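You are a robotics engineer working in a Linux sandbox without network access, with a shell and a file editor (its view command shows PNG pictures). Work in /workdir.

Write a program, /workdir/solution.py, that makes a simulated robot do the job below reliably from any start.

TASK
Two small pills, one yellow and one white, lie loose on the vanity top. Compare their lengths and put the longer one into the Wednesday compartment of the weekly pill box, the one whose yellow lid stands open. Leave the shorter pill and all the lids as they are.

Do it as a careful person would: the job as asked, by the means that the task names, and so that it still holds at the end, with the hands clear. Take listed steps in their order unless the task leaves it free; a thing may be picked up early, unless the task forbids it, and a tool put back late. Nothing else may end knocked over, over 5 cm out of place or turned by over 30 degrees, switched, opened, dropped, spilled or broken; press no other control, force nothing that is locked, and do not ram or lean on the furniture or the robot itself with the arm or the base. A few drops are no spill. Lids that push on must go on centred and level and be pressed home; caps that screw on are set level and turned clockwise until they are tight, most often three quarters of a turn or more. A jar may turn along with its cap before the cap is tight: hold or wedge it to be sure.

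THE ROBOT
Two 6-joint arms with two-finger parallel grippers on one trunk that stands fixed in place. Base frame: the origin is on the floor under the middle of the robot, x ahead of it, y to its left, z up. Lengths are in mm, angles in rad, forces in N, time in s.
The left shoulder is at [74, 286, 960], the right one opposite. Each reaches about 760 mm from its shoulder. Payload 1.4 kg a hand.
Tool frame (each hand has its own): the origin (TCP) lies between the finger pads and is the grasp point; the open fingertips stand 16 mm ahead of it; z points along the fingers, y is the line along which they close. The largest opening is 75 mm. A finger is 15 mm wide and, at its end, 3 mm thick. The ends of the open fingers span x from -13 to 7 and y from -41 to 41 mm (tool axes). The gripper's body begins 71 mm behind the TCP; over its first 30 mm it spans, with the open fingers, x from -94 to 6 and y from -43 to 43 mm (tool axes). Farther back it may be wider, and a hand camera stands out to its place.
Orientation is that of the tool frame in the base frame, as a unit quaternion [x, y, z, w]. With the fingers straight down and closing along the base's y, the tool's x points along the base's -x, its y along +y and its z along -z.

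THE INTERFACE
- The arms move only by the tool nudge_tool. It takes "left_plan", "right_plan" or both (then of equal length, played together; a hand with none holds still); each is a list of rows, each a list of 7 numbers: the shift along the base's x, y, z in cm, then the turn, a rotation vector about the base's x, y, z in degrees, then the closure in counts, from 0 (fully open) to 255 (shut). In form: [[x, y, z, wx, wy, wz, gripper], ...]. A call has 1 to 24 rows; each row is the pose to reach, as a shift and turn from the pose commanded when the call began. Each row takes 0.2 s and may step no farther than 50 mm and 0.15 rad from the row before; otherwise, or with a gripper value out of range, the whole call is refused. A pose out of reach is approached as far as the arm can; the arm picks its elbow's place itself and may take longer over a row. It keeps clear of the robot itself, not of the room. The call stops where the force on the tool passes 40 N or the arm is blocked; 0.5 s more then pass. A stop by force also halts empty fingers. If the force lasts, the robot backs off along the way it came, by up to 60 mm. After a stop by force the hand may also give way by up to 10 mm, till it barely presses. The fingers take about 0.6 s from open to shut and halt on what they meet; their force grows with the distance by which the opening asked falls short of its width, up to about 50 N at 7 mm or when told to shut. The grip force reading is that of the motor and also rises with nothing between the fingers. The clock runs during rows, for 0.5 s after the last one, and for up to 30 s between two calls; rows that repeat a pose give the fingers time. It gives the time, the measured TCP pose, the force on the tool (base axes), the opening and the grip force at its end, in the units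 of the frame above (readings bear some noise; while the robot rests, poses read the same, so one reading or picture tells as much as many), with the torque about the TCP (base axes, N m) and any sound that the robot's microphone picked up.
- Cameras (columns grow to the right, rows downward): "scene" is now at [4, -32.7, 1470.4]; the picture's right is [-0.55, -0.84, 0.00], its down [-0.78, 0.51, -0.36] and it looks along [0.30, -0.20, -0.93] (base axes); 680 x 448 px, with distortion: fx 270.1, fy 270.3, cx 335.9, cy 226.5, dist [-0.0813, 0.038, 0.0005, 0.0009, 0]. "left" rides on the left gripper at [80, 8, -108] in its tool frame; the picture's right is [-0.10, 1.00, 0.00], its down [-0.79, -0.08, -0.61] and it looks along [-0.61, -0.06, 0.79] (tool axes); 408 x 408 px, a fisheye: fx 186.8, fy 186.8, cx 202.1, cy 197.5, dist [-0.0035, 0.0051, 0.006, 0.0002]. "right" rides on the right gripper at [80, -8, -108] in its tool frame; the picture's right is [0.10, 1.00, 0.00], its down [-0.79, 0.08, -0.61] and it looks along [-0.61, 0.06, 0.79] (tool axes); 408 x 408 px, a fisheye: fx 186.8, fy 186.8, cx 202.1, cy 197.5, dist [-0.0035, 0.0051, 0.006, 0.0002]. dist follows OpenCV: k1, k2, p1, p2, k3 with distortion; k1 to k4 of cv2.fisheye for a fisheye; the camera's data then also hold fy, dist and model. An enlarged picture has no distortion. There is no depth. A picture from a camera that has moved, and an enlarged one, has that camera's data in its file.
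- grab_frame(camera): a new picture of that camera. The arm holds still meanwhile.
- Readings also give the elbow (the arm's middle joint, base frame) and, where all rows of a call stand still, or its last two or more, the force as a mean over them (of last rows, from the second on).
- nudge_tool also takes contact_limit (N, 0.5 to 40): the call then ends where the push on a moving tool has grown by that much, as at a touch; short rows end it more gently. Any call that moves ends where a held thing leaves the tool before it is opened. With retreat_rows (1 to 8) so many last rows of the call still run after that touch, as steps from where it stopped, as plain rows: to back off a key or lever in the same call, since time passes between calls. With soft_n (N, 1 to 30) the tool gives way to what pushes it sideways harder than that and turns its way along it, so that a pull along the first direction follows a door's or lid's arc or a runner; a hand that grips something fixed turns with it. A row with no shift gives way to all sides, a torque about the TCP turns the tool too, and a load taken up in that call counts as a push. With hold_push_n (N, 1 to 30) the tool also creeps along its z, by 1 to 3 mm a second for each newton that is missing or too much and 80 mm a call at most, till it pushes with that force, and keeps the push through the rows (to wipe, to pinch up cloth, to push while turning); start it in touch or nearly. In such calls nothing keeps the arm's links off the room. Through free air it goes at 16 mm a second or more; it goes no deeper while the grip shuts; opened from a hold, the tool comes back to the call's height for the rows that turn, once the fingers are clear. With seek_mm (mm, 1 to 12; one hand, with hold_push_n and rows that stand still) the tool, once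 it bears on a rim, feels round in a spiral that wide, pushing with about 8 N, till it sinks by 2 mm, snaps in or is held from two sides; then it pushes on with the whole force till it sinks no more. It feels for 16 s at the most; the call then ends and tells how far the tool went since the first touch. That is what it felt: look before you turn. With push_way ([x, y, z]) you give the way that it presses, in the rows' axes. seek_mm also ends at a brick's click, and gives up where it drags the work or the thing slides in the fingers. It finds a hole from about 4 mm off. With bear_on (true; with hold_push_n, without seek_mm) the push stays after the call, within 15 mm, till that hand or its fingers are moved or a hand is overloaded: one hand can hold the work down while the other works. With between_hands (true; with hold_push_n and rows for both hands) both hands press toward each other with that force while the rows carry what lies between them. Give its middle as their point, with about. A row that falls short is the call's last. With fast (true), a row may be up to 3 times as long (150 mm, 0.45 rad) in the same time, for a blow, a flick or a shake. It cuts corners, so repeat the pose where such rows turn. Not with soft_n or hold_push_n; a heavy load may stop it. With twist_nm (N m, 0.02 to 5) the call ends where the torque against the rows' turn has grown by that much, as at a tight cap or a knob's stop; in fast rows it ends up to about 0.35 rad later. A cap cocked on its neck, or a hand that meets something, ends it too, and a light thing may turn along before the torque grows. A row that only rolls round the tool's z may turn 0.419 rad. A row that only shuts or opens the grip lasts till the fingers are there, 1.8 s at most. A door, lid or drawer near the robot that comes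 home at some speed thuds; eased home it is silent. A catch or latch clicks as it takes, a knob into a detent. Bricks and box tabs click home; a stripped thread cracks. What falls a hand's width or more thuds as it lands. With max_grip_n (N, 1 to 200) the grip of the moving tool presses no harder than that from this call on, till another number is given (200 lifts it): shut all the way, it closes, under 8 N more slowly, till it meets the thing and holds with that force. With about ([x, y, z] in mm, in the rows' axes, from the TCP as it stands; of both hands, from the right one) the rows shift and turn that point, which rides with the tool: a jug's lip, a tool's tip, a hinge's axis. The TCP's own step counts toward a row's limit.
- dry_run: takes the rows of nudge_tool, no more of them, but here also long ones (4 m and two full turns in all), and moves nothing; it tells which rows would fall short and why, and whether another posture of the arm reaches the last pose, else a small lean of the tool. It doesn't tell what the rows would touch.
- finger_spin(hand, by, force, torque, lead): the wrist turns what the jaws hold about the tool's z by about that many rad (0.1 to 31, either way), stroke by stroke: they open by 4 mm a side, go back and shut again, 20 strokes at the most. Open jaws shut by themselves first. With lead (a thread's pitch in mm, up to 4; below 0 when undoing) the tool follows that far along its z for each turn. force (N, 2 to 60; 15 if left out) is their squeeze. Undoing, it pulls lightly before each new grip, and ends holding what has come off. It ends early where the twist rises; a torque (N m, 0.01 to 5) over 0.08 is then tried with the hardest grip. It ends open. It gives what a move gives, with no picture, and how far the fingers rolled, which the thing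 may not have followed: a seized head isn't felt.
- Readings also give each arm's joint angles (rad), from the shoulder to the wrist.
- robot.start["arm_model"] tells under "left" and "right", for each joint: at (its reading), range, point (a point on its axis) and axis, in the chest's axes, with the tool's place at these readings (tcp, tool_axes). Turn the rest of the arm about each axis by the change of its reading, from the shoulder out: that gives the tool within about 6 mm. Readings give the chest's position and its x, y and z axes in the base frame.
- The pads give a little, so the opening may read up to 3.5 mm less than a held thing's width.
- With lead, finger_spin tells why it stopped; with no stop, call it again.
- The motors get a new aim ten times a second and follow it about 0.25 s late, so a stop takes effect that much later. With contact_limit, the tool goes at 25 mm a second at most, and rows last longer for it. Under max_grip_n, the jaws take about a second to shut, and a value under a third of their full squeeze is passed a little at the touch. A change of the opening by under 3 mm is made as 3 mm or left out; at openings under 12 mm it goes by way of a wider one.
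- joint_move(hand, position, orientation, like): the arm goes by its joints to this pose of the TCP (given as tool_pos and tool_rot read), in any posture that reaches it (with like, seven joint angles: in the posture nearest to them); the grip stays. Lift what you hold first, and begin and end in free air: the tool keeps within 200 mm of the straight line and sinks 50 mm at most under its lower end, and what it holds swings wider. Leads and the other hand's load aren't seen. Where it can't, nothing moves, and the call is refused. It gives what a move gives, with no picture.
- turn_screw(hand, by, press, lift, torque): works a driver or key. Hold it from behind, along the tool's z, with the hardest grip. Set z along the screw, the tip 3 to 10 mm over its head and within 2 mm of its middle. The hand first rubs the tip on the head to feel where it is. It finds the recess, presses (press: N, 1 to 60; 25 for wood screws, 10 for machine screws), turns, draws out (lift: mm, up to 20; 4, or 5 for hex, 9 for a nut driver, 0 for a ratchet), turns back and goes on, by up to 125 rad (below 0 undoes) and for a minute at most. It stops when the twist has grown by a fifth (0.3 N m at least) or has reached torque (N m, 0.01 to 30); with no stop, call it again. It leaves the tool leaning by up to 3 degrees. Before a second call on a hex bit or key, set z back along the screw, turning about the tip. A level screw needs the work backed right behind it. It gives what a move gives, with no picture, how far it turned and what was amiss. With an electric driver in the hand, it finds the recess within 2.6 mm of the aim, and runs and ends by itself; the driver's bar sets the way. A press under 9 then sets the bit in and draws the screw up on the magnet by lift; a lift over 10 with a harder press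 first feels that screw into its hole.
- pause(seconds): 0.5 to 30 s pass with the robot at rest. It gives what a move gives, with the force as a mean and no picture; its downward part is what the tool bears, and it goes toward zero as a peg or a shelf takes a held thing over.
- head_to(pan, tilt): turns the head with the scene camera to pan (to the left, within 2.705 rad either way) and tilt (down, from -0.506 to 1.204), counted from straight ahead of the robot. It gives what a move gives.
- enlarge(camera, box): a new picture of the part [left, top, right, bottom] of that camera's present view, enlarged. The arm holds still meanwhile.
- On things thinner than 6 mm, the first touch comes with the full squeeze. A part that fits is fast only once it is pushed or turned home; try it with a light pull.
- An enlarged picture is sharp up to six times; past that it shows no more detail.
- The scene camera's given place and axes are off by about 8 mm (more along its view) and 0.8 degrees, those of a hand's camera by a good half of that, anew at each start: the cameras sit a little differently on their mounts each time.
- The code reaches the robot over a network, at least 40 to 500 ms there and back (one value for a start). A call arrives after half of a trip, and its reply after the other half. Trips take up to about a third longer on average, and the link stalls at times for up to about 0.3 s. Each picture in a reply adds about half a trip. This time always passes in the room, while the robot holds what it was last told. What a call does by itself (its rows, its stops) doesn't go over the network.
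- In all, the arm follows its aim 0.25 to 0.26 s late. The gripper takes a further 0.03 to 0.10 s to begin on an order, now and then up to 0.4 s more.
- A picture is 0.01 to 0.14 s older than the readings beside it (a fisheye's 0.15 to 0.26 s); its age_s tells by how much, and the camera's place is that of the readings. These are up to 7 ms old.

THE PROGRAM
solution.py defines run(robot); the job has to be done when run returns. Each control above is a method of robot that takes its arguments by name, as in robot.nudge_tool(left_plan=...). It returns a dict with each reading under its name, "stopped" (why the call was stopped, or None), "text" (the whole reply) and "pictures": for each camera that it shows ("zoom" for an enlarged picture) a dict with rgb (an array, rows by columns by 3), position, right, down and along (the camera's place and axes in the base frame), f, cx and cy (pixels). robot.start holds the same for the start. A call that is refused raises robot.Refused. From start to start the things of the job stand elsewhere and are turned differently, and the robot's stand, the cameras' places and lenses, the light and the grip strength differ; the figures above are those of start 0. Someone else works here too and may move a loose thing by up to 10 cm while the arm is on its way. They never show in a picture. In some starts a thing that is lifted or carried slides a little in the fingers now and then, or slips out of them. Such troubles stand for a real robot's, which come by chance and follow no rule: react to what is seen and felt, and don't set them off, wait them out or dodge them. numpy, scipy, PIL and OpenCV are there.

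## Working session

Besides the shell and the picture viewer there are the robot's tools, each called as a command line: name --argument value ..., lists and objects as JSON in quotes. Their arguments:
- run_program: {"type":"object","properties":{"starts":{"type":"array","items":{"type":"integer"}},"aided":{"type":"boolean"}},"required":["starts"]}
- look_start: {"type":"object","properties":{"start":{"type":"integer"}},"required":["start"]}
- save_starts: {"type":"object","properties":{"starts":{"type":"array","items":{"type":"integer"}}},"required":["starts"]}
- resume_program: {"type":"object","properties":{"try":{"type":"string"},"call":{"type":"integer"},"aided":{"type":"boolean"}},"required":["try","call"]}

Start 0 reads:
time_s: 0.0
left_tool_pos: [269.4, 46.6, 1013.4]
left_tool_rot: [0.002, 1.0, 0.0, 0.003]
left_wrist_force: [-0.4, 0.7, -0.5]
left_torque: [-0.02, -0.04, 0.0]
left_finger_gap: 75.1
left_grip_force: 0.2
left_joint angles: [0.787, 0.346, 0.0, 1.283, 1.51, 1.574, 0.784]
left_elbow: [136.9, 221.9, 1207.9]
right_tool_pos: [292.6, -264.5, 1013.1]
right_tool_rot: [0.002, 1.0, 0.003, 0.001]
right_wrist_force: [-0.2, -0.1, -0.1]
right_torque: [0.02, 0.01, -0.03]
right_finger_gap: 75.1
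right_grip_force: 0.0
right_joint angles: [0.124, 0.03, 0.0, 1.663, 1.447, 1.566, 0.127]
right_elbow: [88.0, -297.1, 1224.1]
chest position: [-0.0, -0.0, 959.9]
chest axes: [[1.0, -0.0005, 0.0], [0.0005, 1.0, 0.0], [0.0, 0.0, 1.0]]
head pan, tilt: [-0.578, 1.201]
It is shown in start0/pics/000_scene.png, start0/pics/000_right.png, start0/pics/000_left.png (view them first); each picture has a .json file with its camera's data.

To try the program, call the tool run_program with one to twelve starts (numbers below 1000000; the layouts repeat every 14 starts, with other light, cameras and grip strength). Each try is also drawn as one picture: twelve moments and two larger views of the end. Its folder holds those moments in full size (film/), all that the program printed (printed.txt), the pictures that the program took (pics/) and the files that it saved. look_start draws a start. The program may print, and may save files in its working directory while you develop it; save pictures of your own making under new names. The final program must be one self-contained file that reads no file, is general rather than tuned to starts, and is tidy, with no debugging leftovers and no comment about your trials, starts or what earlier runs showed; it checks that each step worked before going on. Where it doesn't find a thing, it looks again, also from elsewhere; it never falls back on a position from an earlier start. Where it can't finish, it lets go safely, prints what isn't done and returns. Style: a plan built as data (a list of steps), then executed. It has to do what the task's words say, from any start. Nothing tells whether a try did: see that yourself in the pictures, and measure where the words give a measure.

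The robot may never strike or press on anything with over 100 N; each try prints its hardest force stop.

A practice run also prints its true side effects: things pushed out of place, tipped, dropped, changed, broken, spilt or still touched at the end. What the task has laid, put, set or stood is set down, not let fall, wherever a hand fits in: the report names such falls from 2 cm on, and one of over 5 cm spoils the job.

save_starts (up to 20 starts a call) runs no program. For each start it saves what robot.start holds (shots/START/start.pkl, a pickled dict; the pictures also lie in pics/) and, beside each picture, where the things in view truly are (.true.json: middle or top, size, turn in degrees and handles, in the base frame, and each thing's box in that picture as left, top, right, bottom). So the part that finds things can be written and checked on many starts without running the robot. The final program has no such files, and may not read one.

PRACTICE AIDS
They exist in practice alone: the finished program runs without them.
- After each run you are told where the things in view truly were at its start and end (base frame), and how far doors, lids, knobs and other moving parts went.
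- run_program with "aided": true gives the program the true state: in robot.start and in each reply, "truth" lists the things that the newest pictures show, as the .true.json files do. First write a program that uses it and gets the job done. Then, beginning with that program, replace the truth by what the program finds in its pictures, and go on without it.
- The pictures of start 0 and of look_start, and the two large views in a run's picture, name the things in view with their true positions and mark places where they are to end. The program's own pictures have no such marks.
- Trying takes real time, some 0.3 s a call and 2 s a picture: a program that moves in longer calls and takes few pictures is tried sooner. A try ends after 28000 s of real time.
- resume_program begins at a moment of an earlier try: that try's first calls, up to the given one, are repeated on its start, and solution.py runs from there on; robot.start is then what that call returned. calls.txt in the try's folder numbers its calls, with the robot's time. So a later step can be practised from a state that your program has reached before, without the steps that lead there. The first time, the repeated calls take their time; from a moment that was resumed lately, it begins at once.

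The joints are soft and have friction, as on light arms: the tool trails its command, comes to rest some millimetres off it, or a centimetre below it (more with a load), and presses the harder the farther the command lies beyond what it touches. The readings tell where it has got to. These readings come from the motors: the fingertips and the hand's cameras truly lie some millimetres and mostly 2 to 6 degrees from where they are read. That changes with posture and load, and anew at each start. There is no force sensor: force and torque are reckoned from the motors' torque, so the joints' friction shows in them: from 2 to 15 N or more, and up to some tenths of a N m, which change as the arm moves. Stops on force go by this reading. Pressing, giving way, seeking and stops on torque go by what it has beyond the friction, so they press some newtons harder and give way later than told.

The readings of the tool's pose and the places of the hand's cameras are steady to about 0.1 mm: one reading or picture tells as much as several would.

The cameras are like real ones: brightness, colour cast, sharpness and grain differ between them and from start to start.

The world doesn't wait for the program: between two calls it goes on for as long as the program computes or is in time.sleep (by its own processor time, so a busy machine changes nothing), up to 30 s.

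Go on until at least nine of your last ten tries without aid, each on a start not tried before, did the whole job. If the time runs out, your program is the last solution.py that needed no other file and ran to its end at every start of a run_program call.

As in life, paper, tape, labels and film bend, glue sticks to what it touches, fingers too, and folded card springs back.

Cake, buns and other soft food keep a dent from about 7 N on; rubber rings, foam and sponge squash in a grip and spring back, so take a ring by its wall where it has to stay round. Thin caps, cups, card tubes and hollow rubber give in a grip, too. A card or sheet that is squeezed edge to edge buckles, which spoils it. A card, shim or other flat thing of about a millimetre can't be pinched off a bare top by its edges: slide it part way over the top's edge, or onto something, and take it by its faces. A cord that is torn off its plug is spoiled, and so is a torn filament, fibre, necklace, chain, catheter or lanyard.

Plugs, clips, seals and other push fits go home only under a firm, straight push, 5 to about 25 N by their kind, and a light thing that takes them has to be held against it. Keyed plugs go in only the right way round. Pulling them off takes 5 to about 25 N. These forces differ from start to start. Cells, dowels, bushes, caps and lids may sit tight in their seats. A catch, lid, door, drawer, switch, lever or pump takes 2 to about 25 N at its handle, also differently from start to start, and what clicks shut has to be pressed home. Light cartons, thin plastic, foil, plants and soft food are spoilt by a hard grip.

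```bash
cd /workdir; ls -laR . | head -50; cat start0/pics/*.json; nproc; python3 -c "import cv2, scipy, numpy; print(cv2.__version__, scipy.__version__, numpy.__version__)"
```

```text
.:
total 16
drwxr-xr-x  4 agent agent 4096 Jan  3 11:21 .
drwxr-xr-x 22 root  root  4096 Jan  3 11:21 ..
drwxr-xr-x  2 agent agent 4096 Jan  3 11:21 pics
drwxr-xr-x  3 agent agent 4096 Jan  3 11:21 start0

./pics:
total 8
drwxr-xr-x 2 agent agent 4096 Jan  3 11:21 .
drwxr-xr-x 4 agent agent 4096 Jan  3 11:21 ..

./start0:
total 12
drwxr-xr-x 3 agent agent 4096 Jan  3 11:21 .
drwxr-xr-x 4 agent agent 4096 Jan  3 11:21 ..
drwxr-xr-x 2 agent agent 4096 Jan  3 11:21 pics

./start0/pics:
total 964
drwxr-xr-x 2 agent agent   4096 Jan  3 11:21 .
drwxr-xr-x 3 agent agent   4096 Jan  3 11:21 ..
-rw-r--r-- 1 agent agent    270 Jan  1  1970 000_left.json
-rw-r--r-- 1 agent agent 244097 Jan  1  1970 000_left.png
-rw-r--r-- 1 agent agent    272 Jan  1  1970 000_right.json
-rw-r--r-- 1 agent agent 266652 Jan  1  1970 000_right.png
-rw-r--r-- 1 agent agent    270 Jan  1  1970 000_scene.json
-rw-r--r-- 1 agent agent 446908 Jan  1  1970 000_scene.png
{"position": [189.7, 53.6, 1120.8], "right": [0.1032, 0.9946, -0.0003], "down": [0.7829, -0.081, 0.6169], "along": [0.6136, -0.0638, -0.787], "f": 186.8, "cx": 202.1, "cy": 197.5, "fy": 186.8, "dist": [-0.0035, 0.0051, 0.006, 0.0002], "model": "fisheye", "age_s": 0.239}{"position": [212.2, -272.2, 1120.5], "right": [-0.0921, 0.9957, 0.0038], "down": [0.7865, 0.0704, 0.6135], "along": [0.6107, 0.0596, -0.7896], "f": 186.8, "cx": 202.1, "cy": 197.5, "fy": 186.8, "dist": [-0.0035, 0.0051, 0.006, 0.0002], "model": "fisheye", "age_s": 0.178}{"position": [4.0, -32.7, 1470.4], "right": [-0.5469, -0.8372, 0.0], "down": [-0.7803, 0.5097, -0.3624], "along": [0.3034, -0.1982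, -0.932], "f": 270.1, "cx": 335.9, "cy": 226.5, "fy": 270.3, "dist": [-0.0813, 0.038, 0.0005, 0.0009, 0], "model": "radial", "age_s": 0.04}2
4.12.0 1.16.1 2.3.5
```

View /workdir/start0/pics/000_scene.png

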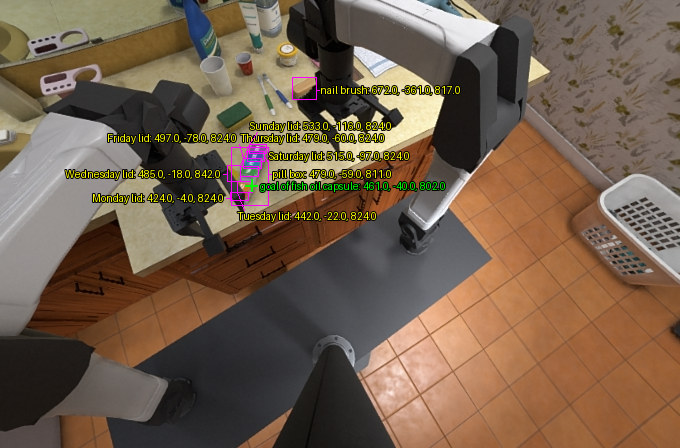

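View /workdir/start0/pics/000_right.png

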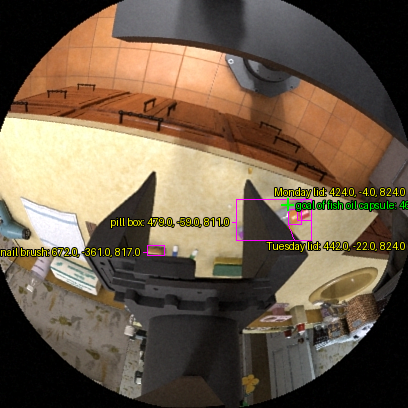

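View /workdir/start0/pics/000_left.png

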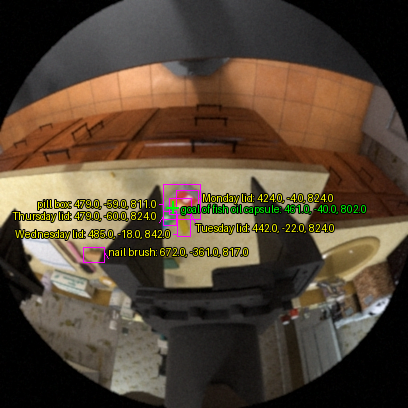

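save_starts --starts '[0,1,2,3,4,5,6,7,8,9,10,11,12,13]'

```text
shots/0: start.pkl, pics/000_scene.true.json, pics/000_right.true.json, pics/000_left.true.json
shots/1: start.pkl, pics/000_scene.true.json, pics/000_right.true.json, pics/000_left.true.json
shots/2: start.pkl, pics/000_scene.true.json, pics/000_right.true.json, pics/000_left.true.json
shots/3: start.pkl, pics/000_scene.true.json, pics/000_right.true.json, pics/000_left.true.json
shots/4: start.pkl, pics/000_scene.true.json, pics/000_right.true.json, pics/000_left.true.json
shots/5: start.pkl, pics/000_scene.true.json, pics/000_right.true.json, pics/000_left.true.json
shots/6: start.pkl, pics/000_scene.true.json, pics/000_right.true.json, pics/000_left.true.json
shots/7: start.pkl, pics/000_scene.true.json, pics/000_right.true.json, pics/000_left.true.json
shots/8: start.pkl, pics/000_scene.true.json, pics/000_right.true.json, pics/000_left.true.json
shots/9: start.pkl, pics/000_scene.true.json, pics/000_right.true.json, pics/000_left.true.json
shots/10: start.pkl, pics/000_scene.true.json, pics/000_right.true.json, pics/000_left.true.json
shots/11: start.pkl, pics/000_scene.true.json, pics/000_right.true.json, pics/000_left.true.json
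shots/12: start.pkl, pics/000_scene.true.json, pics/000_right.true.json, pics/000_left.true.json
shots/13: start.pkl, pics/000_scene.true.json, pics/000_right.true.json, pics/000_left.true.json
```

```bash
cd /workdir; ls -R shots/0; cat shots/0/pics/000_scene.true.json; echo; cat shots/1/pics/000_scene.true.json; python3 -c "
import pickle
d=pickle.load(open('shots/0/start.pkl','rb'))
for k,v in d.items():
    if k=='pictures':
        for c,p in v.items(): print(c,{a:(b if a!='rgb' else b.shape) for a,b in p.items()})
    else: print(k,':',v)
"
```

```text
shots/0:
pics
start.pkl

shots/0/pics:
000_left.json
000_left.png
000_left.true.json
000_right.json
000_right.png
000_right.true.json
000_scene.json
000_scene.png
000_scene.true.json
{"time_s": 0.0, "things": [{"name": "Wednesday well", "top": [461.0, -40.0, 802.0], "size": [18.0, 32.0], "yaw": -46.0}, {"name": "Monday lid", "centre": [424.0, -4.0, 824.0], "handles": [[409.0, -19.0, 823.0]], "moves": "turns", "axis": [-0.7, 0.72, 0.0], "pivot": [440.0, 12.0, 823.0], "now": -0.0, "shut_open": [0.0, 125.0], "box": [230, 192, 248, 200]}, {"name": "Tuesday lid", "centre": [442.0, -22.0, 824.0], "handles": [[427.0, -38.0, 823.0]], "moves": "turns", "axis": [-0.7, 0.72, 0.0], "pivot": [458.0, -7.0, 823.0], "now": -0.0, "shut_open": [0.0, 125.0], "box": [237, 181, 252, 192]}, {"name": "Wednesday lid", "centre": [485.0, -18.0, 842.0], "handles": [[492.0, -11.0, 862.0]], "moves": "turns", "axis": [-0.7, 0.72, 0.0], "pivot": [476.0, -26.0, 823.0], "now": 120.0, "shut_open": [0.0, 125.0], "box": [227, 165, 240, 181]}, {"name": "Thursday lid", "centre": [479.0, -60.0, 824.0], "handles": [[463.0, -75.0, 823.0]], "moves": "turns", "axis": [-0.7, 0.72, 0.0], "pivot": [494.0, -44.0, 823.0], "now": -0.0, "shut_open": [0.0, 125.0],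 "box": [240, 166, 258, 176]}, {"name": "pill box", "centre": [479.0, -59.0, 811.0], "size": [184.0, 42.0, 22.0], "yaw": -46.0, "tilt": 0, "foot_top_z": [800.0, 822.0], "box": [231, 147, 268, 205]}, {"name": "Friday lid", "centre": [497.0, -78.0, 824.0], "handles": [[481.0, -94.0, 823.0]], "moves": "turns", "axis": [-0.7, 0.72, 0.0], "pivot": [513.0, -63.0, 823.0], "now": -0.0, "shut_open": [0.0, 125.0], "box": [243, 158, 261, 168]}, {"name": "Saturday lid", "centre": [515.0, -97.0, 824.0], "handles": [[499.0, -112.0, 823.0]], "moves": "turns", "axis": [-0.7, 0.72, 0.0], "pivot": [531.0, -82.0, 823.0], "now": -0.0, "shut_open": [0.0, 125.0], "box": [247, 151, 264, 161]}, {"name": "Sunday lid", "centre": [533.0, -116.0, 824.0], "handles": [[517.0, -131.0, 823.0]], "moves": "turns", "axis": [-0.7, 0.72, 0.0], "pivot": [549.0, -100.0, 823.0], "now": -0.0, "shut_open": [0.0, 125.0], "box": [249, 144, 266, 153]}, {"name": "nail brush", "centre": [672.0, -361.0, 817.0], "size": [95.0, 36.0, 34.0], "yaw": -86.0, "tilt": 0, "foot_top_z": [800.0, 834.0], "box": [292, 77, 316, 99]}]}
{"time_s": 0.0, "things": [{"name": "Wednesday well", "top": [438.0, -4.0, 802.0], "size": [18.0, 32.0], "yaw": 33.0}, {"name": "Monday lid", "centre": [395.0, -33.0, 824.0], "handles": [[407.0, -51.0, 823.0]], "moves": "turns", "axis": [-0.84, -0.55, 0.0], "pivot": [383.0, -14.0, 823.0], "now": -0.0, "shut_open": [0.0, 125.0], "box": [321, 165, 345, 184]}, {"name": "Wednesday lid", "centre": [420.0, 24.0, 842.0], "handles": [[415.0, 32.0, 862.0]], "moves": "turns", "axis": [-0.84, -0.55, 0.0], "pivot": [426.0, 14.0, 823.0], "now": 120.0, "shut_open": [0.0, 125.0], "box": [296, 154, 313, 168]}, {"name": "Tuesday lid", "centre": [417.0, -19.0, 824.0], "handles": [[429.0, -37.0, 823.0]], "moves": "turns",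 "axis": [-0.84, -0.55, 0.0], "pivot": [405.0, 0.0, 823.0], "now": -0.0, "shut_open": [0.0, 125.0], "box": [314, 157, 337, 175]}, {"name": "Thursday lid", "centre": [460.0, 10.0, 824.0], "handles": [[472.0, -9.0, 823.0]], "moves": "turns", "axis": [-0.84, -0.55, 0.0], "pivot": [448.0, 28.0, 823.0], "now": -0.0, "shut_open": [0.0, 125.0], "box": [299, 141, 321, 159]}, {"name": "pill box", "centre": [460.0, 10.0, 811.0], "size": [184.0, 42.0, 22.0], "yaw": 33.0, "tilt": 0, "foot_top_z": [800.0, 822.0], "box": [284, 126, 345, 189]}, {"name": "Friday lid", "centre": [482.0, 24.0, 824.0], "handles": [[494.0, 5.0, 823.0]], "moves": "turns", "axis": [-0.84, -0.55, 0.0], "pivot": [470.0, 42.0, 823.0], "now": -0.0, "shut_open": [0.0, 125.0], "box": [292, 133, 315, 150]}, {"name": "Saturday lid", "centre": [504.0, 38.0, 824.0], "handles": [[516.0, 20.0, 823.0]], "moves": "turns", "axis": [-0.84, -0.55, 0.0], "pivot": [492.0, 56.0, 823.0], "now": -0.0, "shut_open": [0.0, 125.0], "box": [285, 125, 307, 143]}, {"name": "Sunday lid", "centre": [526.0, 52.0, 824.0], "handles": [[538.0, 34.0, 823.0]], "moves": "turns", "axis": [-0.84, -0.55, 0.0], "pivot": [514.0, 71.0, 823.0], "now": -0.0, "shut_open": [0.0, 125.0], "box": [284, 118, 300, 135]}, {"name": "nail brush", "centre": [686.0, -237.0, 817.0], "size": [95.0, 36.0, 34.0], "yaw": -78.0, "tilt": 0, "foot_top_z": [800.0, 834.0], "box": [388, 56, 406, 74]}, {"name": "sponge", "centre": [670.0, 13.0, 816.0], "corners": [[711.0, -22.0, 803.0], [687.0, 64.0, 803.0], [629.0, 48.0, 803.0], [653.0, -38.0, 829.0]], "top_z": 832.0, "box": [281, 60, 328, 98]}]}stopped : None
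text : time_s: 0.0
left_tool_pos: [269.4, 46.6, 1013.4]
left_tool_rot: [0.002, 1.0, 0.0, 0.003]
left_wrist_force: [-0.4, 0.7, -0.5]
left_torque: [-0.02, -0.04, 0.0]
left_finger_gap: 75.1
left_grip_force: 0.2
left_joint angles: [0.787, 0.346, 0.0, 1.283, 1.51, 1.574, 0.784]
left_elbow: [136.9, 221.9, 1207.9]
right_tool_pos: [292.6, -264.5, 1013.1]
right_tool_rot: [0.002, 1.0, 0.003, 0.001]
right_wrist_force: [-0.2, -0.1, -0.1]
right_torque: [0.02, 0.01, -0.03]
right_finger_gap: 75.1
right_grip_force: 0.0
right_joint angles: [0.124, 0.03, 0.0, 1.663, 1.447, 1.566, 0.127]
right_elbow: [88.0, -297.1, 1224.1]
chest position: [-0.0, -0.0, 959.9]
chest axes: [[1.0, -0.0005, 0.0], [0.0005, 1.0, 0.0], [0.0, 0.0, 1.0]]
head pan, tilt: [-0.578, 1.201]
time_s : 0.0
left_tool_pos : [269.4, 46.6, 1013.4]
left_tool_rot : [0.002, 1.0, 0.0, 0.003]
left_wrist_force : [-0.4, 0.7, -0.5]
left_torque : [-0.02, -0.04, 0.0]
left_finger_gap : 75.1
left_grip_force : 0.2
left_joint angles : [0.787, 0.346, 0.0, 1.283, 1.51, 1.574, 0.784]
left_elbow : [136.9, 221.9, 1207.9]
right_tool_pos : [292.6, -264.5, 1013.1]
right_tool_rot : [0.002, 1.0, 0.003, 0.001]
right_wrist_force : [-0.2, -0.1, -0.1]
right_torque : [0.02, 0.01, -0.03]
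right_finger_gap : 75.1
right_grip_force : 0.0
right_joint angles : [0.124, 0.03, 0.0, 1.663, 1.447, 1.566, 0.127]
right_elbow : [88.0, -297.1, 1224.1]
chest position : [-0.0, -0.0, 959.9]
chest axes : [[1.0, -0.0005, 0.0], [0.0005, 1.0, 0.0], [0.0, 0.0, 1.0]]
head pan, tilt : [-0.578, 1.201]
scene {'position': array([   4. ,  -32.7, 1470.4]), 'right': array([-0.5469, -0.8372,  0.    ]), 'down': array([-0.7803,  0.5097, -0.3624]), 'along': array([ 0.3034, -0.1982, -0.932 ]), 'f': 270.1, 'cx': 335.9, 'cy': 226.5, 'fy': 270.3, 'dist': array([-0.0813,  0.038 ,  0.0005,  0.0009,  0.    ]), 'model': 'radial', 'age_s': 0.04, 'rgb': (448, 680, 3)}
right {'position': array([ 212.2, -272.2, 1120.5]), 'right': array([-0.0921,  0.9957,  0.0038]), 'down': array([0.7865, 0.0704, 0.6135]), 'along': array([ 0.6107,  0.0596, -0.7896]), 'f': 186.8, 'cx': 202.1, 'cy': 197.5, 'fy': 186.8, 'dist': array([-0.0035,  0.0051,  0.006 ,  0.0002]), 'model': 'fisheye', 'age_s': 0.178, 'rgb': (408, 408, 3)}
left {'position': array([ 189.7,   53.6, 1120.8]), 'right': array([ 1.032e-01,  9.946e-01, -3.000e-04]), 'down': array([ 0.7829, -0.081 ,  0.6169]), 'along': array([ 0.6136, -0.0638, -0.787 ]), 'f': 186.8, 'cx': 202.1, 'cy': 197.5, 'fy': 186.8, 'dist': array([-0.0035,  0.0051,  0.006 ,  0.0002]), 'model': 'fisheye', 'age_s': 0.239, 'rgb': (408, 408, 3)}
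arm_model : {'left': {'at': [0.78732, 0.34558, 0.0, 1.28282, 1.50919, 1.57516, 0.78383], 'range': [[-2.58309, 3.01942], [-1.53589, 2.05949], [0.0, 0.0], [0.03491, 3.05433], [-1.53589, 1.53589], [0.03491, 3.10669], [-2.05949, 2.05949]], 'point': [[60.0, 300.0, -40.9], [74.1, 285.8, 0.0], [74.1, 285.8, 0.0], [137.2, 222.5, 248.4], [312.3, 46.8, 294.2], [340.4, 18.6, 220.4], [312.7, 46.6, 184.9]], 'axis': [[0.0, 0.0, -1.0], [0.7084, 0.7058, 0.0], [0.0, 0.0, 0.0], [0.7084, 0.7058, 0.0], [0.7084, 0.7058, 0.0], [0.7058, -0.7084, 0.004], [-0.0059, -0.0002, 1.0]], 'slides': [False, False, False, False, False, False, False], 'tcp': [269.5, 46.7, 53.6], 'tool_axes': [[-1.0, 0.0035, -0.0059], [0.0035, 1.0, 0.0002], [0.0059, 0.0002, -1.0]]}, 'right': {'at': [0.12479, 0.02985, 0.0, 1.66347, 1.44601, 1.56591, 0.12758], 'range': [[-2.58309, 3.01942], [-1.53589, 2.05949], [0.0, 0.0], [0.03491, 3.05433], [-1.53589, 1.53589], [0.03491, 3.10669], [-2.05949, 2.05949]], 'point': [[60.0, -300.0, -40.9], [79.8, -297.5, 0.0], [79.8, -297.5, 0.0], [87.7, -296.5, 263.9], [336.2, -265.3, 293.5], [375.6, -260.4, 219.6], [336.4, -265.2, 184.2]], 'axis': [[0.0, 0.0, 1.0], [-0.1244, 0.9922, 0.0], [0.0, 0.0, 0.0], [-0.1244, 0.9922, 0.0], [-0.1244, 0.9922, 0.0], [-0.9922, -0.1244, -0.0022], [0.0016, 0.0052, -1.0]], 'slides': [False, False, False, False, False, False, False], 'tcp': [292.7, -264.4, 53.1], 'tool_axes': [[-1.0, 0.0028, -0.0016], [0.0028, 1.0, 0.0052], [0.0016, 0.0052, -1.0]]}}
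```

```bash
cd /workdir; python3 -c "
import pickle,json
for s in range(14):
    d=pickle.load(open(f'shots/{s}/start.pkl','rb'))
    print('--',s,d['left_tool_pos'],d['right_tool_pos'],d['head pan, tilt'],d['chest position'],d['pictures']['scene']['position'], d['left_tool_rot'],d['right_tool_rot'])
    seen={}
    for c in ['scene','left','right']:
        for t in json.load(open(f'shots/{s}/pics/000_{c}.true.json'))['things']:
            seen.setdefault(t['name'],t)
    for n,t in seen.items():
        if 'day lid' in n and 'Wed' not in n: continue
        print('   ',{k:v for k,v in t.items() if k not in('box','moves','shut_open')})
"
python3 -c "
from PIL import Image
W=Image.new('RGB',(680*3,448*5))
for s in range(14):
    W.paste(Image.open(f'/workdir/shots/{s}/pics/000_scene.png'),(680*(s%3),448*(s//3)))
W.save('/workdir/pics/all.png')
"
```

```text
-- 0 [269.4, 46.6, 1013.4] [292.6, -264.5, 1013.1] [-0.578, 1.201] [-0.0, -0.0, 959.9] [   4.   -32.7 1470.4] [0.002, 1.0, 0.0, 0.003] [0.002, 1.0, 0.003, 0.001]
    {'name': 'Wednesday well', 'top': [461.0, -40.0, 802.0], 'size': [18.0, 32.0], 'yaw': -46.0}
    {'name': 'Wednesday lid', 'centre': [485.0, -18.0, 842.0], 'handles': [[492.0, -11.0, 862.0]], 'axis': [-0.7, 0.72, 0.0], 'pivot': [476.0, -26.0, 823.0], 'now': 120.0}
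    {'name': 'pill box', 'centre': [479.0, -59.0, 811.0], 'size': [184.0, 42.0, 22.0], 'yaw': -46.0, 'tilt': 0, 'foot_top_z': [800.0, 822.0]}
    {'name': 'nail brush', 'centre': [672.0, -361.0, 817.0], 'size': [95.0, 36.0, 34.0], 'yaw': -86.0, 'tilt': 0, 'foot_top_z': [800.0, 834.0]}
-- 1 [256.4, 96.0, 1013.2] [298.1, -146.1, 1012.6] [-0.099, 1.175] [-0.2, -0.0, 960.1] [  15.6   -6.1 1472. ] [0.001, 1.0, -0.001, 0.004] [-0.001, 1.0, 0.002, -0.004]
    {'name': 'Wednesday well', 'top': [438.0, -4.0, 802.0], 'size': [18.0, 32.0], 'yaw': 33.0}
    {'name': 'Wednesday lid', 'centre': [420.0, 24.0, 842.0], 'handles': [[415.0, 32.0, 862.0]], 'axis': [-0.84, -0.55, 0.0], 'pivot': [426.0, 14.0, 823.0], 'now': 120.0}
    {'name': 'pill box', 'centre': [460.0, 10.0, 811.0], 'size': [184.0, 42.0, 22.0], 'yaw': 33.0, 'tilt': 0, 'foot_top_z': [800.0, 822.0]}
    {'name': 'nail brush', 'centre': [686.0, -237.0, 817.0], 'size': [95.0, 36.0, 34.0], 'yaw': -78.0, 'tilt': 0, 'foot_top_z': [800.0, 834.0]}
    {'name': 'sponge', 'centre': [670.0, 13.0, 816.0], 'corners': [[711.0, -22.0, 803.0], [687.0, 64.0, 803.0], [629.0, 48.0, 803.0], [653.0, -38.0, 829.0]], 'top_z': 832.0}
-- 2 [267.1, 51.8, 1013.4] [324.4, -267.7, 1013.1] [-0.267, 0.984] [-0.1, -0.1, 959.9] [  27.7  -20.2 1485.1] [0.002, 1.0, 0.006, -0.002] [0.005, 1.0, 0.002, 0.003]
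    {'name': 'Wednesday well', 'top': [441.0, -31.0, 802.0], 'size': [18.0, 32.0], 'yaw': 0.0}
    {'name': 'Wednesday lid', 'centre': [441.0, 2.0, 842.0], 'handles': [[441.0, 12.0, 862.0]], 'axis': [-1.0, -0.01, 0.0], 'pivot': [441.0, -10.0, 823.0], 'now': 120.0}
    {'name': 'pill box', 'centre': [467.0, -30.0, 811.0], 'size': [184.0, 42.0, 22.0], 'yaw': 0.0, 'tilt': 0, 'foot_top_z': [800.0, 822.0]}
    {'name': 'nail brush', 'centre': [617.0, -303.0, 817.0], 'size': [95.0, 36.0, 34.0], 'yaw': -86.0, 'tilt': 0, 'foot_top_z': [800.0, 834.0]}
    {'name': 'toothbrush', 'centre': [673.0, -222.0, 808.0], 'size': [190.0, 15.0, 17.0], 'yaw': 1.0, 'tilt': 0, 'foot_top_z': [800.0, 817.0], 'handles': [[635.0, -222.0, 804.0]]}
    {'name': 'dental drawer', 'centre': [509.0, -385.0, 650.0], 'handles': [[273.0, -367.0, 687.0]], 'axis': [-1.0, 0.08, 0.0], 'now': 0.0}
    {'name': 'sponge', 'centre': [636.0, -53.0, 816.0], 'corners': [[672.0, -94.0, 803.0], [660.0, -5.0, 803.0], [600.0, -13.0, 803.0], [612.0, -102.0, 829.0]], 'top_z': 832.0}
    {'name': 'comb', 'centre': [653.0, -491.0, 802.0], 'size': [175.0, 40.0, 4.0], 'yaw': -1.0, 'tilt': 0, 'foot_top_z': [800.0, 804.0]}
-- 3 [271.1, 27.5, 1013.3] [319.9, -230.8, 1013.4] [-0.646, 0.881] [-0.0, -0.1, 960.1] [  20.4  -50.  1493.4] [0.002, 1.0, -0.004, 0.002] [0.001, 1.0, 0.004, 0.001]
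    {'name': 'Wednesday well', 'top': [536.0, -164.0, 802.0], 'size': [18.0, 32.0], 'yaw': -99.0}
    {'name': 'pill box', 'centre': [532.0, -190.0, 811.0], 'size': [184.0, 42.0, 22.0], 'yaw': -99.0, 'tilt': 0, 'foot_top_z': [800.0, 822.0]}
    {'name': 'Wednesday lid', 'centre': [568.0, -169.0, 842.0], 'handles': [[578.0, -170.0, 862.0]], 'axis': [0.15, 0.99, 0.0], 'pivot': [557.0, -167.0, 823.0], 'now': 120.0}
    {'name': 'nail brush', 'centre': [678.0, -304.0, 817.0], 'size': [95.0, 36.0, 34.0], 'yaw': -85.0, 'tilt': 0, 'foot_top_z': [800.0, 834.0]}
-- 4 [305.8, 299.7, 1013.9] [308.7, -247.1, 1013.6] [-0.157, 0.895] [-0.1, -0.0, 959.9] [  35.8  -13.  1491.5] [0.006, 1.0, 0.003, 0.001] [0.0, 1.0, 0.004, 0.005]
    {'name': 'Wednesday well', 'top': [450.0, -106.0, 802.0], 'size': [18.0, 32.0], 'yaw': 78.0}
    {'name': 'Wednesday lid', 'centre': [418.0, -99.0, 842.0], 'handles': [[408.0, -97.0, 862.0]], 'axis': [-0.21, -0.98, 0.0], 'pivot': [429.0, -102.0, 823.0], 'now': 120.0}
    {'name': 'pill box', 'centre': [455.0, -81.0, 811.0], 'size': [184.0, 42.0, 22.0], 'yaw': 78.0, 'tilt': 0, 'foot_top_z': [800.0, 822.0]}
    {'name': 'nail brush', 'centre': [581.0, -380.0, 817.0], 'size': [95.0, 36.0, 34.0], 'yaw': -89.0, 'tilt': 0, 'foot_top_z': [800.0, 834.0]}
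    {'name': 'sponge', 'centre': [610.0, -132.0, 816.0], 'corners': [[644.0, -174.0, 803.0], [636.0, -85.0, 803.0], [576.0, -90.0, 803.0], [585.0, -180.0, 829.0]], 'top_z': 832.0}
    {'name': 'toothbrush', 'centre': [641.0, -302.0, 808.0], 'size': [190.0, 15.0, 17.0], 'yaw': -2.0, 'tilt': 0, 'foot_top_z': [800.0, 817.0], 'handles': [[603.0, -301.0, 804.0]]}
    {'name': 'dental drawer', 'centre': [469.0, -458.0, 650.0], 'handles': [[234.0, -430.0, 687.0]], 'axis': [-0.99, 0.12, 0.0], 'now': 0.0}
-- 5 [261.0, 91.8, 1012.3] [294.3, -154.8, 1013.0] [0.201, 1.093] [0.1, -0.1, 960.1] [  21.1   13.6 1477.3] [0.005, 1.0, 0.0, 0.007] [-0.002, 1.0, 0.003, -0.002]
    {'name': 'Wednesday well', 'top': [490.0, -5.0, 802.0], 'size': [18.0, 32.0], 'yaw': 1.0}
    {'name': 'Wednesday lid', 'centre': [489.0, 28.0, 842.0], 'handles': [[489.0, 38.0, 862.0]], 'axis': [-1.0, -0.02, 0.0], 'pivot': [490.0, 16.0, 823.0], 'now': 120.0}
    {'name': 'pill box', 'centre': [516.0, -4.0, 811.0], 'size': [184.0, 42.0, 22.0], 'yaw': 1.0, 'tilt': 0, 'foot_top_z': [800.0, 822.0]}
    {'name': 'sponge', 'centre': [681.0, -42.0, 816.0], 'corners': [[721.0, -78.0, 803.0], [700.0, 9.0, 803.0], [642.0, -5.0, 803.0], [663.0, -92.0, 829.0]], 'top_z': 832.0}
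-- 6 [265.8, 65.8, 1014.1] [307.2, -246.9, 1013.2] [0.007, 0.883] [-0.0, 0.1, 960.2] [3.7100e+01 5.0000e-01 1.4932e+03] [0.002, 1.0, -0.001, 0.004] [0.001, 1.0, 0.003, 0.0]
    {'name': 'Wednesday well', 'top': [473.0, -1.0, 802.0], 'size': [18.0, 32.0], 'yaw': 73.0}
    {'name': 'Wednesday lid', 'centre': [442.0, 8.0, 842.0], 'handles': [[433.0, 11.0, 862.0]], 'axis': [-0.3, -0.96, 0.0], 'pivot': [453.0, 5.0, 823.0], 'now': 120.0}
    {'name': 'pill box', 'centre': [481.0, 23.0, 811.0], 'size': [184.0, 42.0, 22.0], 'yaw': 73.0, 'tilt': 0, 'foot_top_z': [800.0, 822.0]}
    {'name': 'nail brush', 'centre': [623.0, -284.0, 817.0], 'size': [95.0, 36.0, 34.0], 'yaw': -81.0, 'tilt': 0, 'foot_top_z': [800.0, 834.0]}
    {'name': 'toothbrush', 'centre': [671.0, -198.0, 808.0], 'size': [190.0, 15.0, 17.0], 'yaw': 6.0, 'tilt': 0, 'foot_top_z': [800.0, 817.0], 'handles': [[633.0, -202.0, 804.0]]}
    {'name': 'sponge', 'centre': [617.0, -34.0, 816.0], 'corners': [[656.0, -71.0, 803.0], [635.0, 17.0, 803.0], [577.0, 3.0, 803.0], [598.0, -85.0, 829.0]], 'top_z': 832.0}
    {'name': 'grooming drawer', 'centre': [511.0, 113.0, 650.0], 'handles': [[274.0, 107.0, 687.0]], 'axis': [-1.0, -0.03, 0.0], 'now': 0.0}
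    {'name': 'dental drawer', 'centre': [524.0, -377.0, 650.0], 'handles': [[287.0, -383.0, 687.0]], 'axis': [-1.0, -0.03, 0.0], 'now': 0.0}
-- 7 [319.3, 234.1, 1013.2] [270.2, -44.9, 1012.9] [0.424, 0.88] [-0.0, -0.2, 960.0] [  30.    34.4 1493.6] [-0.001, 1.0, 0.003, 0.002] [-0.003, 1.0, -0.002, 0.004]
    {'name': 'Wednesday well', 'top': [600.0, -31.0, 802.0], 'size': [18.0, 32.0], 'yaw': 115.0}
    {'name': 'Wednesday lid', 'centre': [570.0, -45.0, 842.0], 'handles': [[561.0, -49.0, 862.0]], 'axis': [0.42, -0.91, 0.0], 'pivot': [581.0, -40.0, 823.0], 'now': 120.0}
    {'name': 'pill box', 'centre': [589.0, -7.0, 811.0], 'size': [184.0, 42.0, 22.0], 'yaw': 115.0, 'tilt': 0, 'foot_top_z': [800.0, 822.0]}
    {'name': 'sponge', 'centre': [698.0, 108.0, 816.0], 'corners': [[740.0, 75.0, 803.0], [712.0, 160.0, 803.0], [655.0, 141.0, 803.0], [684.0, 56.0, 829.0]], 'top_z': 832.0}
    {'name': 'grooming drawer', 'centre': [579.0, 245.0, 650.0], 'handles': [[344.0, 218.0, 687.0]], 'axis': [-0.99, -0.11, 0.0], 'now': 0.0}
-- 8 [253.0, 99.6, 1013.8] [287.4, -167.3, 1013.1] [-0.243, 1.124] [-0.0, 0.0, 960.1] [  18.1  -15.8 1475.2] [0.001, 1.0, -0.003, -0.002] [0.0, 1.0, 0.004, -0.002]
    {'name': 'fish oil capsule', 'centre': [387.0, -9.0, 803.0], 'size': [14.0, 7.0, 6.0], 'yaw': 33.0, 'tilt': 0, 'foot_top_z': [800.0, 806.0]}
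    {'name': 'Wednesday well', 'top': [485.0, -89.0, 802.0], 'size': [18.0, 32.0], 'yaw': -98.0}
    {'name': 'pill box', 'centre': [481.0, -115.0, 811.0], 'size': [184.0, 42.0, 22.0], 'yaw': -98.0, 'tilt': 0, 'foot_top_z': [800.0, 822.0]}
    {'name': 'Wednesday lid', 'centre': [517.0, -94.0, 842.0], 'handles': [[527.0, -95.0, 862.0]], 'axis': [0.14, 0.99, 0.0], 'pivot': [505.0, -92.0, 823.0], 'now': 120.0}
    {'name': 'nail brush', 'centre': [640.0, -253.0, 817.0], 'size': [95.0, 36.0, 34.0], 'yaw': -79.0, 'tilt': 0, 'foot_top_z': [800.0, 834.0]}
    {'name': 'sponge', 'centre': [626.0, -3.0, 816.0], 'corners': [[667.0, -39.0, 803.0], [643.0, 48.0, 803.0], [585.0, 32.0, 803.0], [609.0, -54.0, 829.0]], 'top_z': 832.0}
    {'name': 'toothbrush', 'centre': [685.0, -165.0, 808.0], 'size': [190.0, 15.0, 17.0], 'yaw': 8.0, 'tilt': 0, 'foot_top_z': [800.0, 817.0], 'handles': [[648.0, -171.0, 804.0]]}
-- 9 [261.2, 73.8, 1013.8] [290.1, -163.3, 1012.6] [0.211, 1.201] [0.1, 0.0, 960.0] [  12.4   12.5 1470.5] [0.002, 1.0, -0.002, -0.003] [-0.003, 1.0, -0.004, -0.002]
    {'name': 'Wednesday well', 'top': [499.0, 6.0, 802.0], 'size': [18.0, 32.0], 'yaw': 176.0}
    {'name': 'Wednesday lid', 'centre': [496.0, -27.0, 842.0], 'handles': [[496.0, -37.0, 862.0]], 'axis': [1.0, -0.06, 0.0], 'pivot': [497.0, -15.0, 823.0], 'now': 120.0}
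    {'name': 'pill box', 'centre': [473.0, 7.0, 811.0], 'size': [184.0, 42.0, 22.0], 'yaw': 176.0, 'tilt': 0, 'foot_top_z': [800.0, 822.0]}
    {'name': 'sponge', 'centre': [666.0, -24.0, 816.0], 'corners': [[706.0, -60.0, 803.0], [684.0, 27.0, 803.0], [626.0, 12.0, 803.0], [648.0, -75.0, 829.0]], 'top_z': 832.0}
    {'name': 'nail brush', 'centre': [674.0, -274.0, 817.0], 'size': [95.0, 36.0, 34.0], 'yaw': -80.0, 'tilt': 0, 'foot_top_z': [800.0, 834.0]}
-- 10 [267.1, 51.6, 1012.9] [280.4, -181.4, 1013.3] [-0.087, 1.101] [-0.1, -0.2, 960.0] [  21.5   -5.9 1476.7] [0.002, 1.0, 0.008, -0.003] [0.001, 1.0, 0.004, 0.001]
    {'name': 'Wednesday well', 'top': [412.0, -50.0, 802.0], 'size': [18.0, 32.0], 'yaw': 179.0}
    {'name': 'Wednesday lid', 'centre': [411.0, -82.0, 842.0], 'handles': [[411.0, -93.0, 862.0]], 'axis': [1.0, -0.02, 0.0], 'pivot': [412.0, -71.0, 823.0], 'now': 120.0}
    {'name': 'pill box', 'centre': [386.0, -49.0, 811.0], 'size': [184.0, 42.0, 22.0], 'yaw': 179.0, 'tilt': 0, 'foot_top_z': [800.0, 822.0]}
    {'name': 'nail brush', 'centre': [604.0, -283.0, 817.0], 'size': [95.0, 36.0, 34.0], 'yaw': -86.0, 'tilt': 0, 'foot_top_z': [800.0, 834.0]}
    {'name': 'sponge', 'centre': [623.0, -34.0, 816.0], 'corners': [[659.0, -74.0, 803.0], [647.0, 15.0, 803.0], [587.0, 7.0, 803.0], [599.0, -82.0, 829.0]], 'top_z': 832.0}
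    {'name': 'toothbrush', 'centre': [661.0, -202.0, 808.0], 'size': [190.0, 15.0, 17.0], 'yaw': 1.0, 'tilt': 0, 'foot_top_z': [800.0, 817.0], 'handles': [[623.0, -203.0, 804.0]]}
-- 11 [305.3, 298.0, 1012.9] [284.2, -272.8, 1012.8] [-0.382, 1.178] [0.2, 0.0, 959.9] [  11.1  -22.9 1471.7] [0.003, 1.0, -0.004, 0.0] [0.001, 1.0, 0.004, 0.0]
    {'name': 'Wednesday well', 'top': [498.0, -131.0, 802.0], 'size': [18.0, 32.0], 'yaw': 105.0}
    {'name': 'Wednesday lid', 'centre': [466.0, -139.0, 842.0], 'handles': [[456.0, -142.0, 862.0]], 'axis': [0.26, -0.97, 0.0], 'pivot': [477.0, -136.0, 823.0], 'now': 120.0}
    {'name': 'pill box', 'centre': [491.0, -106.0, 811.0], 'size': [184.0, 42.0, 22.0], 'yaw': 105.0, 'tilt': 0, 'foot_top_z': [800.0, 822.0]}
    {'name': 'nail brush', 'centre': [610.0, -345.0, 817.0], 'size': [95.0, 36.0, 34.0], 'yaw': -88.0, 'tilt': 0, 'foot_top_z': [800.0, 834.0]}
    {'name': 'toothbrush', 'centre': [668.0, -265.0, 808.0], 'size': [190.0, 15.0, 17.0], 'yaw': -1.0, 'tilt': 0, 'foot_top_z': [800.0, 817.0], 'handles': [[630.0, -265.0, 804.0]]}
    {'name': 'sponge', 'centre': [636.0, -96.0, 816.0], 'corners': [[670.0, -137.0, 803.0], [661.0, -48.0, 803.0], [601.0, -55.0, 803.0], [611.0, -144.0, 829.0]], 'top_z': 832.0}
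    {'name': 'dental drawer', 'centre': [499.0, -423.0, 650.0], 'handles': [[264.0, -399.0, 687.0]], 'axis': [-0.99, 0.1, 0.0], 'now': 0.0}
-- 12 [263.4, 68.7, 1014.0] [281.1, -178.7, 1013.0] [-0.38, 1.201] [0.1, 0.1, 960.1] [   9.4  -22.2 1470.4] [0.002, 1.0, -0.004, 0.0] [0.001, 1.0, 0.003, 0.0]
    {'name': 'Wednesday well', 'top': [445.0, 46.0, 802.0], 'size': [18.0, 32.0], 'yaw': -92.0}
    {'name': 'Wednesday lid', 'centre': [478.0, 45.0, 842.0], 'handles': [[488.0, 45.0, 862.0]], 'axis': [0.04, 1.0, 0.0], 'pivot': [466.0, 45.0, 823.0], 'now': 120.0}
    {'name': 'pill box', 'centre': [444.0, 20.0, 811.0], 'size': [184.0, 42.0, 22.0], 'yaw': -92.0, 'tilt': 0, 'foot_top_z': [800.0, 822.0]}
    {'name': 'sponge', 'centre': [652.0, 17.0, 816.0], 'corners': [[694.0, -16.0, 803.0], [666.0, 69.0, 803.0], [609.0, 51.0, 803.0], [637.0, -34.0, 829.0]], 'top_z': 832.0}
    {'name': 'nail brush', 'centre': [677.0, -231.0, 817.0], 'size': [95.0, 36.0, 34.0], 'yaw': -76.0, 'tilt': 0, 'foot_top_z': [800.0, 834.0]}
-- 13 [279.6, 183.7, 1012.7] [261.0, -82.0, 1013.3] [0.569, 0.792] [0.1, -0.1, 960.1] [  28.4   47.6 1501. ] [0.001, 1.0, 0.001, 0.002] [-0.002, 1.0, 0.0, 0.003]
    {'name': 'Wednesday well', 'top': [511.0, 56.0, 802.0], 'size': [18.0, 32.0], 'yaw': -97.0}
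    {'name': 'Wednesday lid', 'centre': [544.0, 52.0, 842.0], 'handles': [[554.0, 51.0, 862.0]], 'axis': [0.12, 0.99, 0.0], 'pivot': [532.0, 54.0, 823.0], 'now': 120.0}
    {'name': 'pill box', 'centre': [508.0, 30.0, 811.0], 'size': [184.0, 42.0, 22.0], 'yaw': -97.0, 'tilt': 0, 'foot_top_z': [800.0, 822.0]}
```

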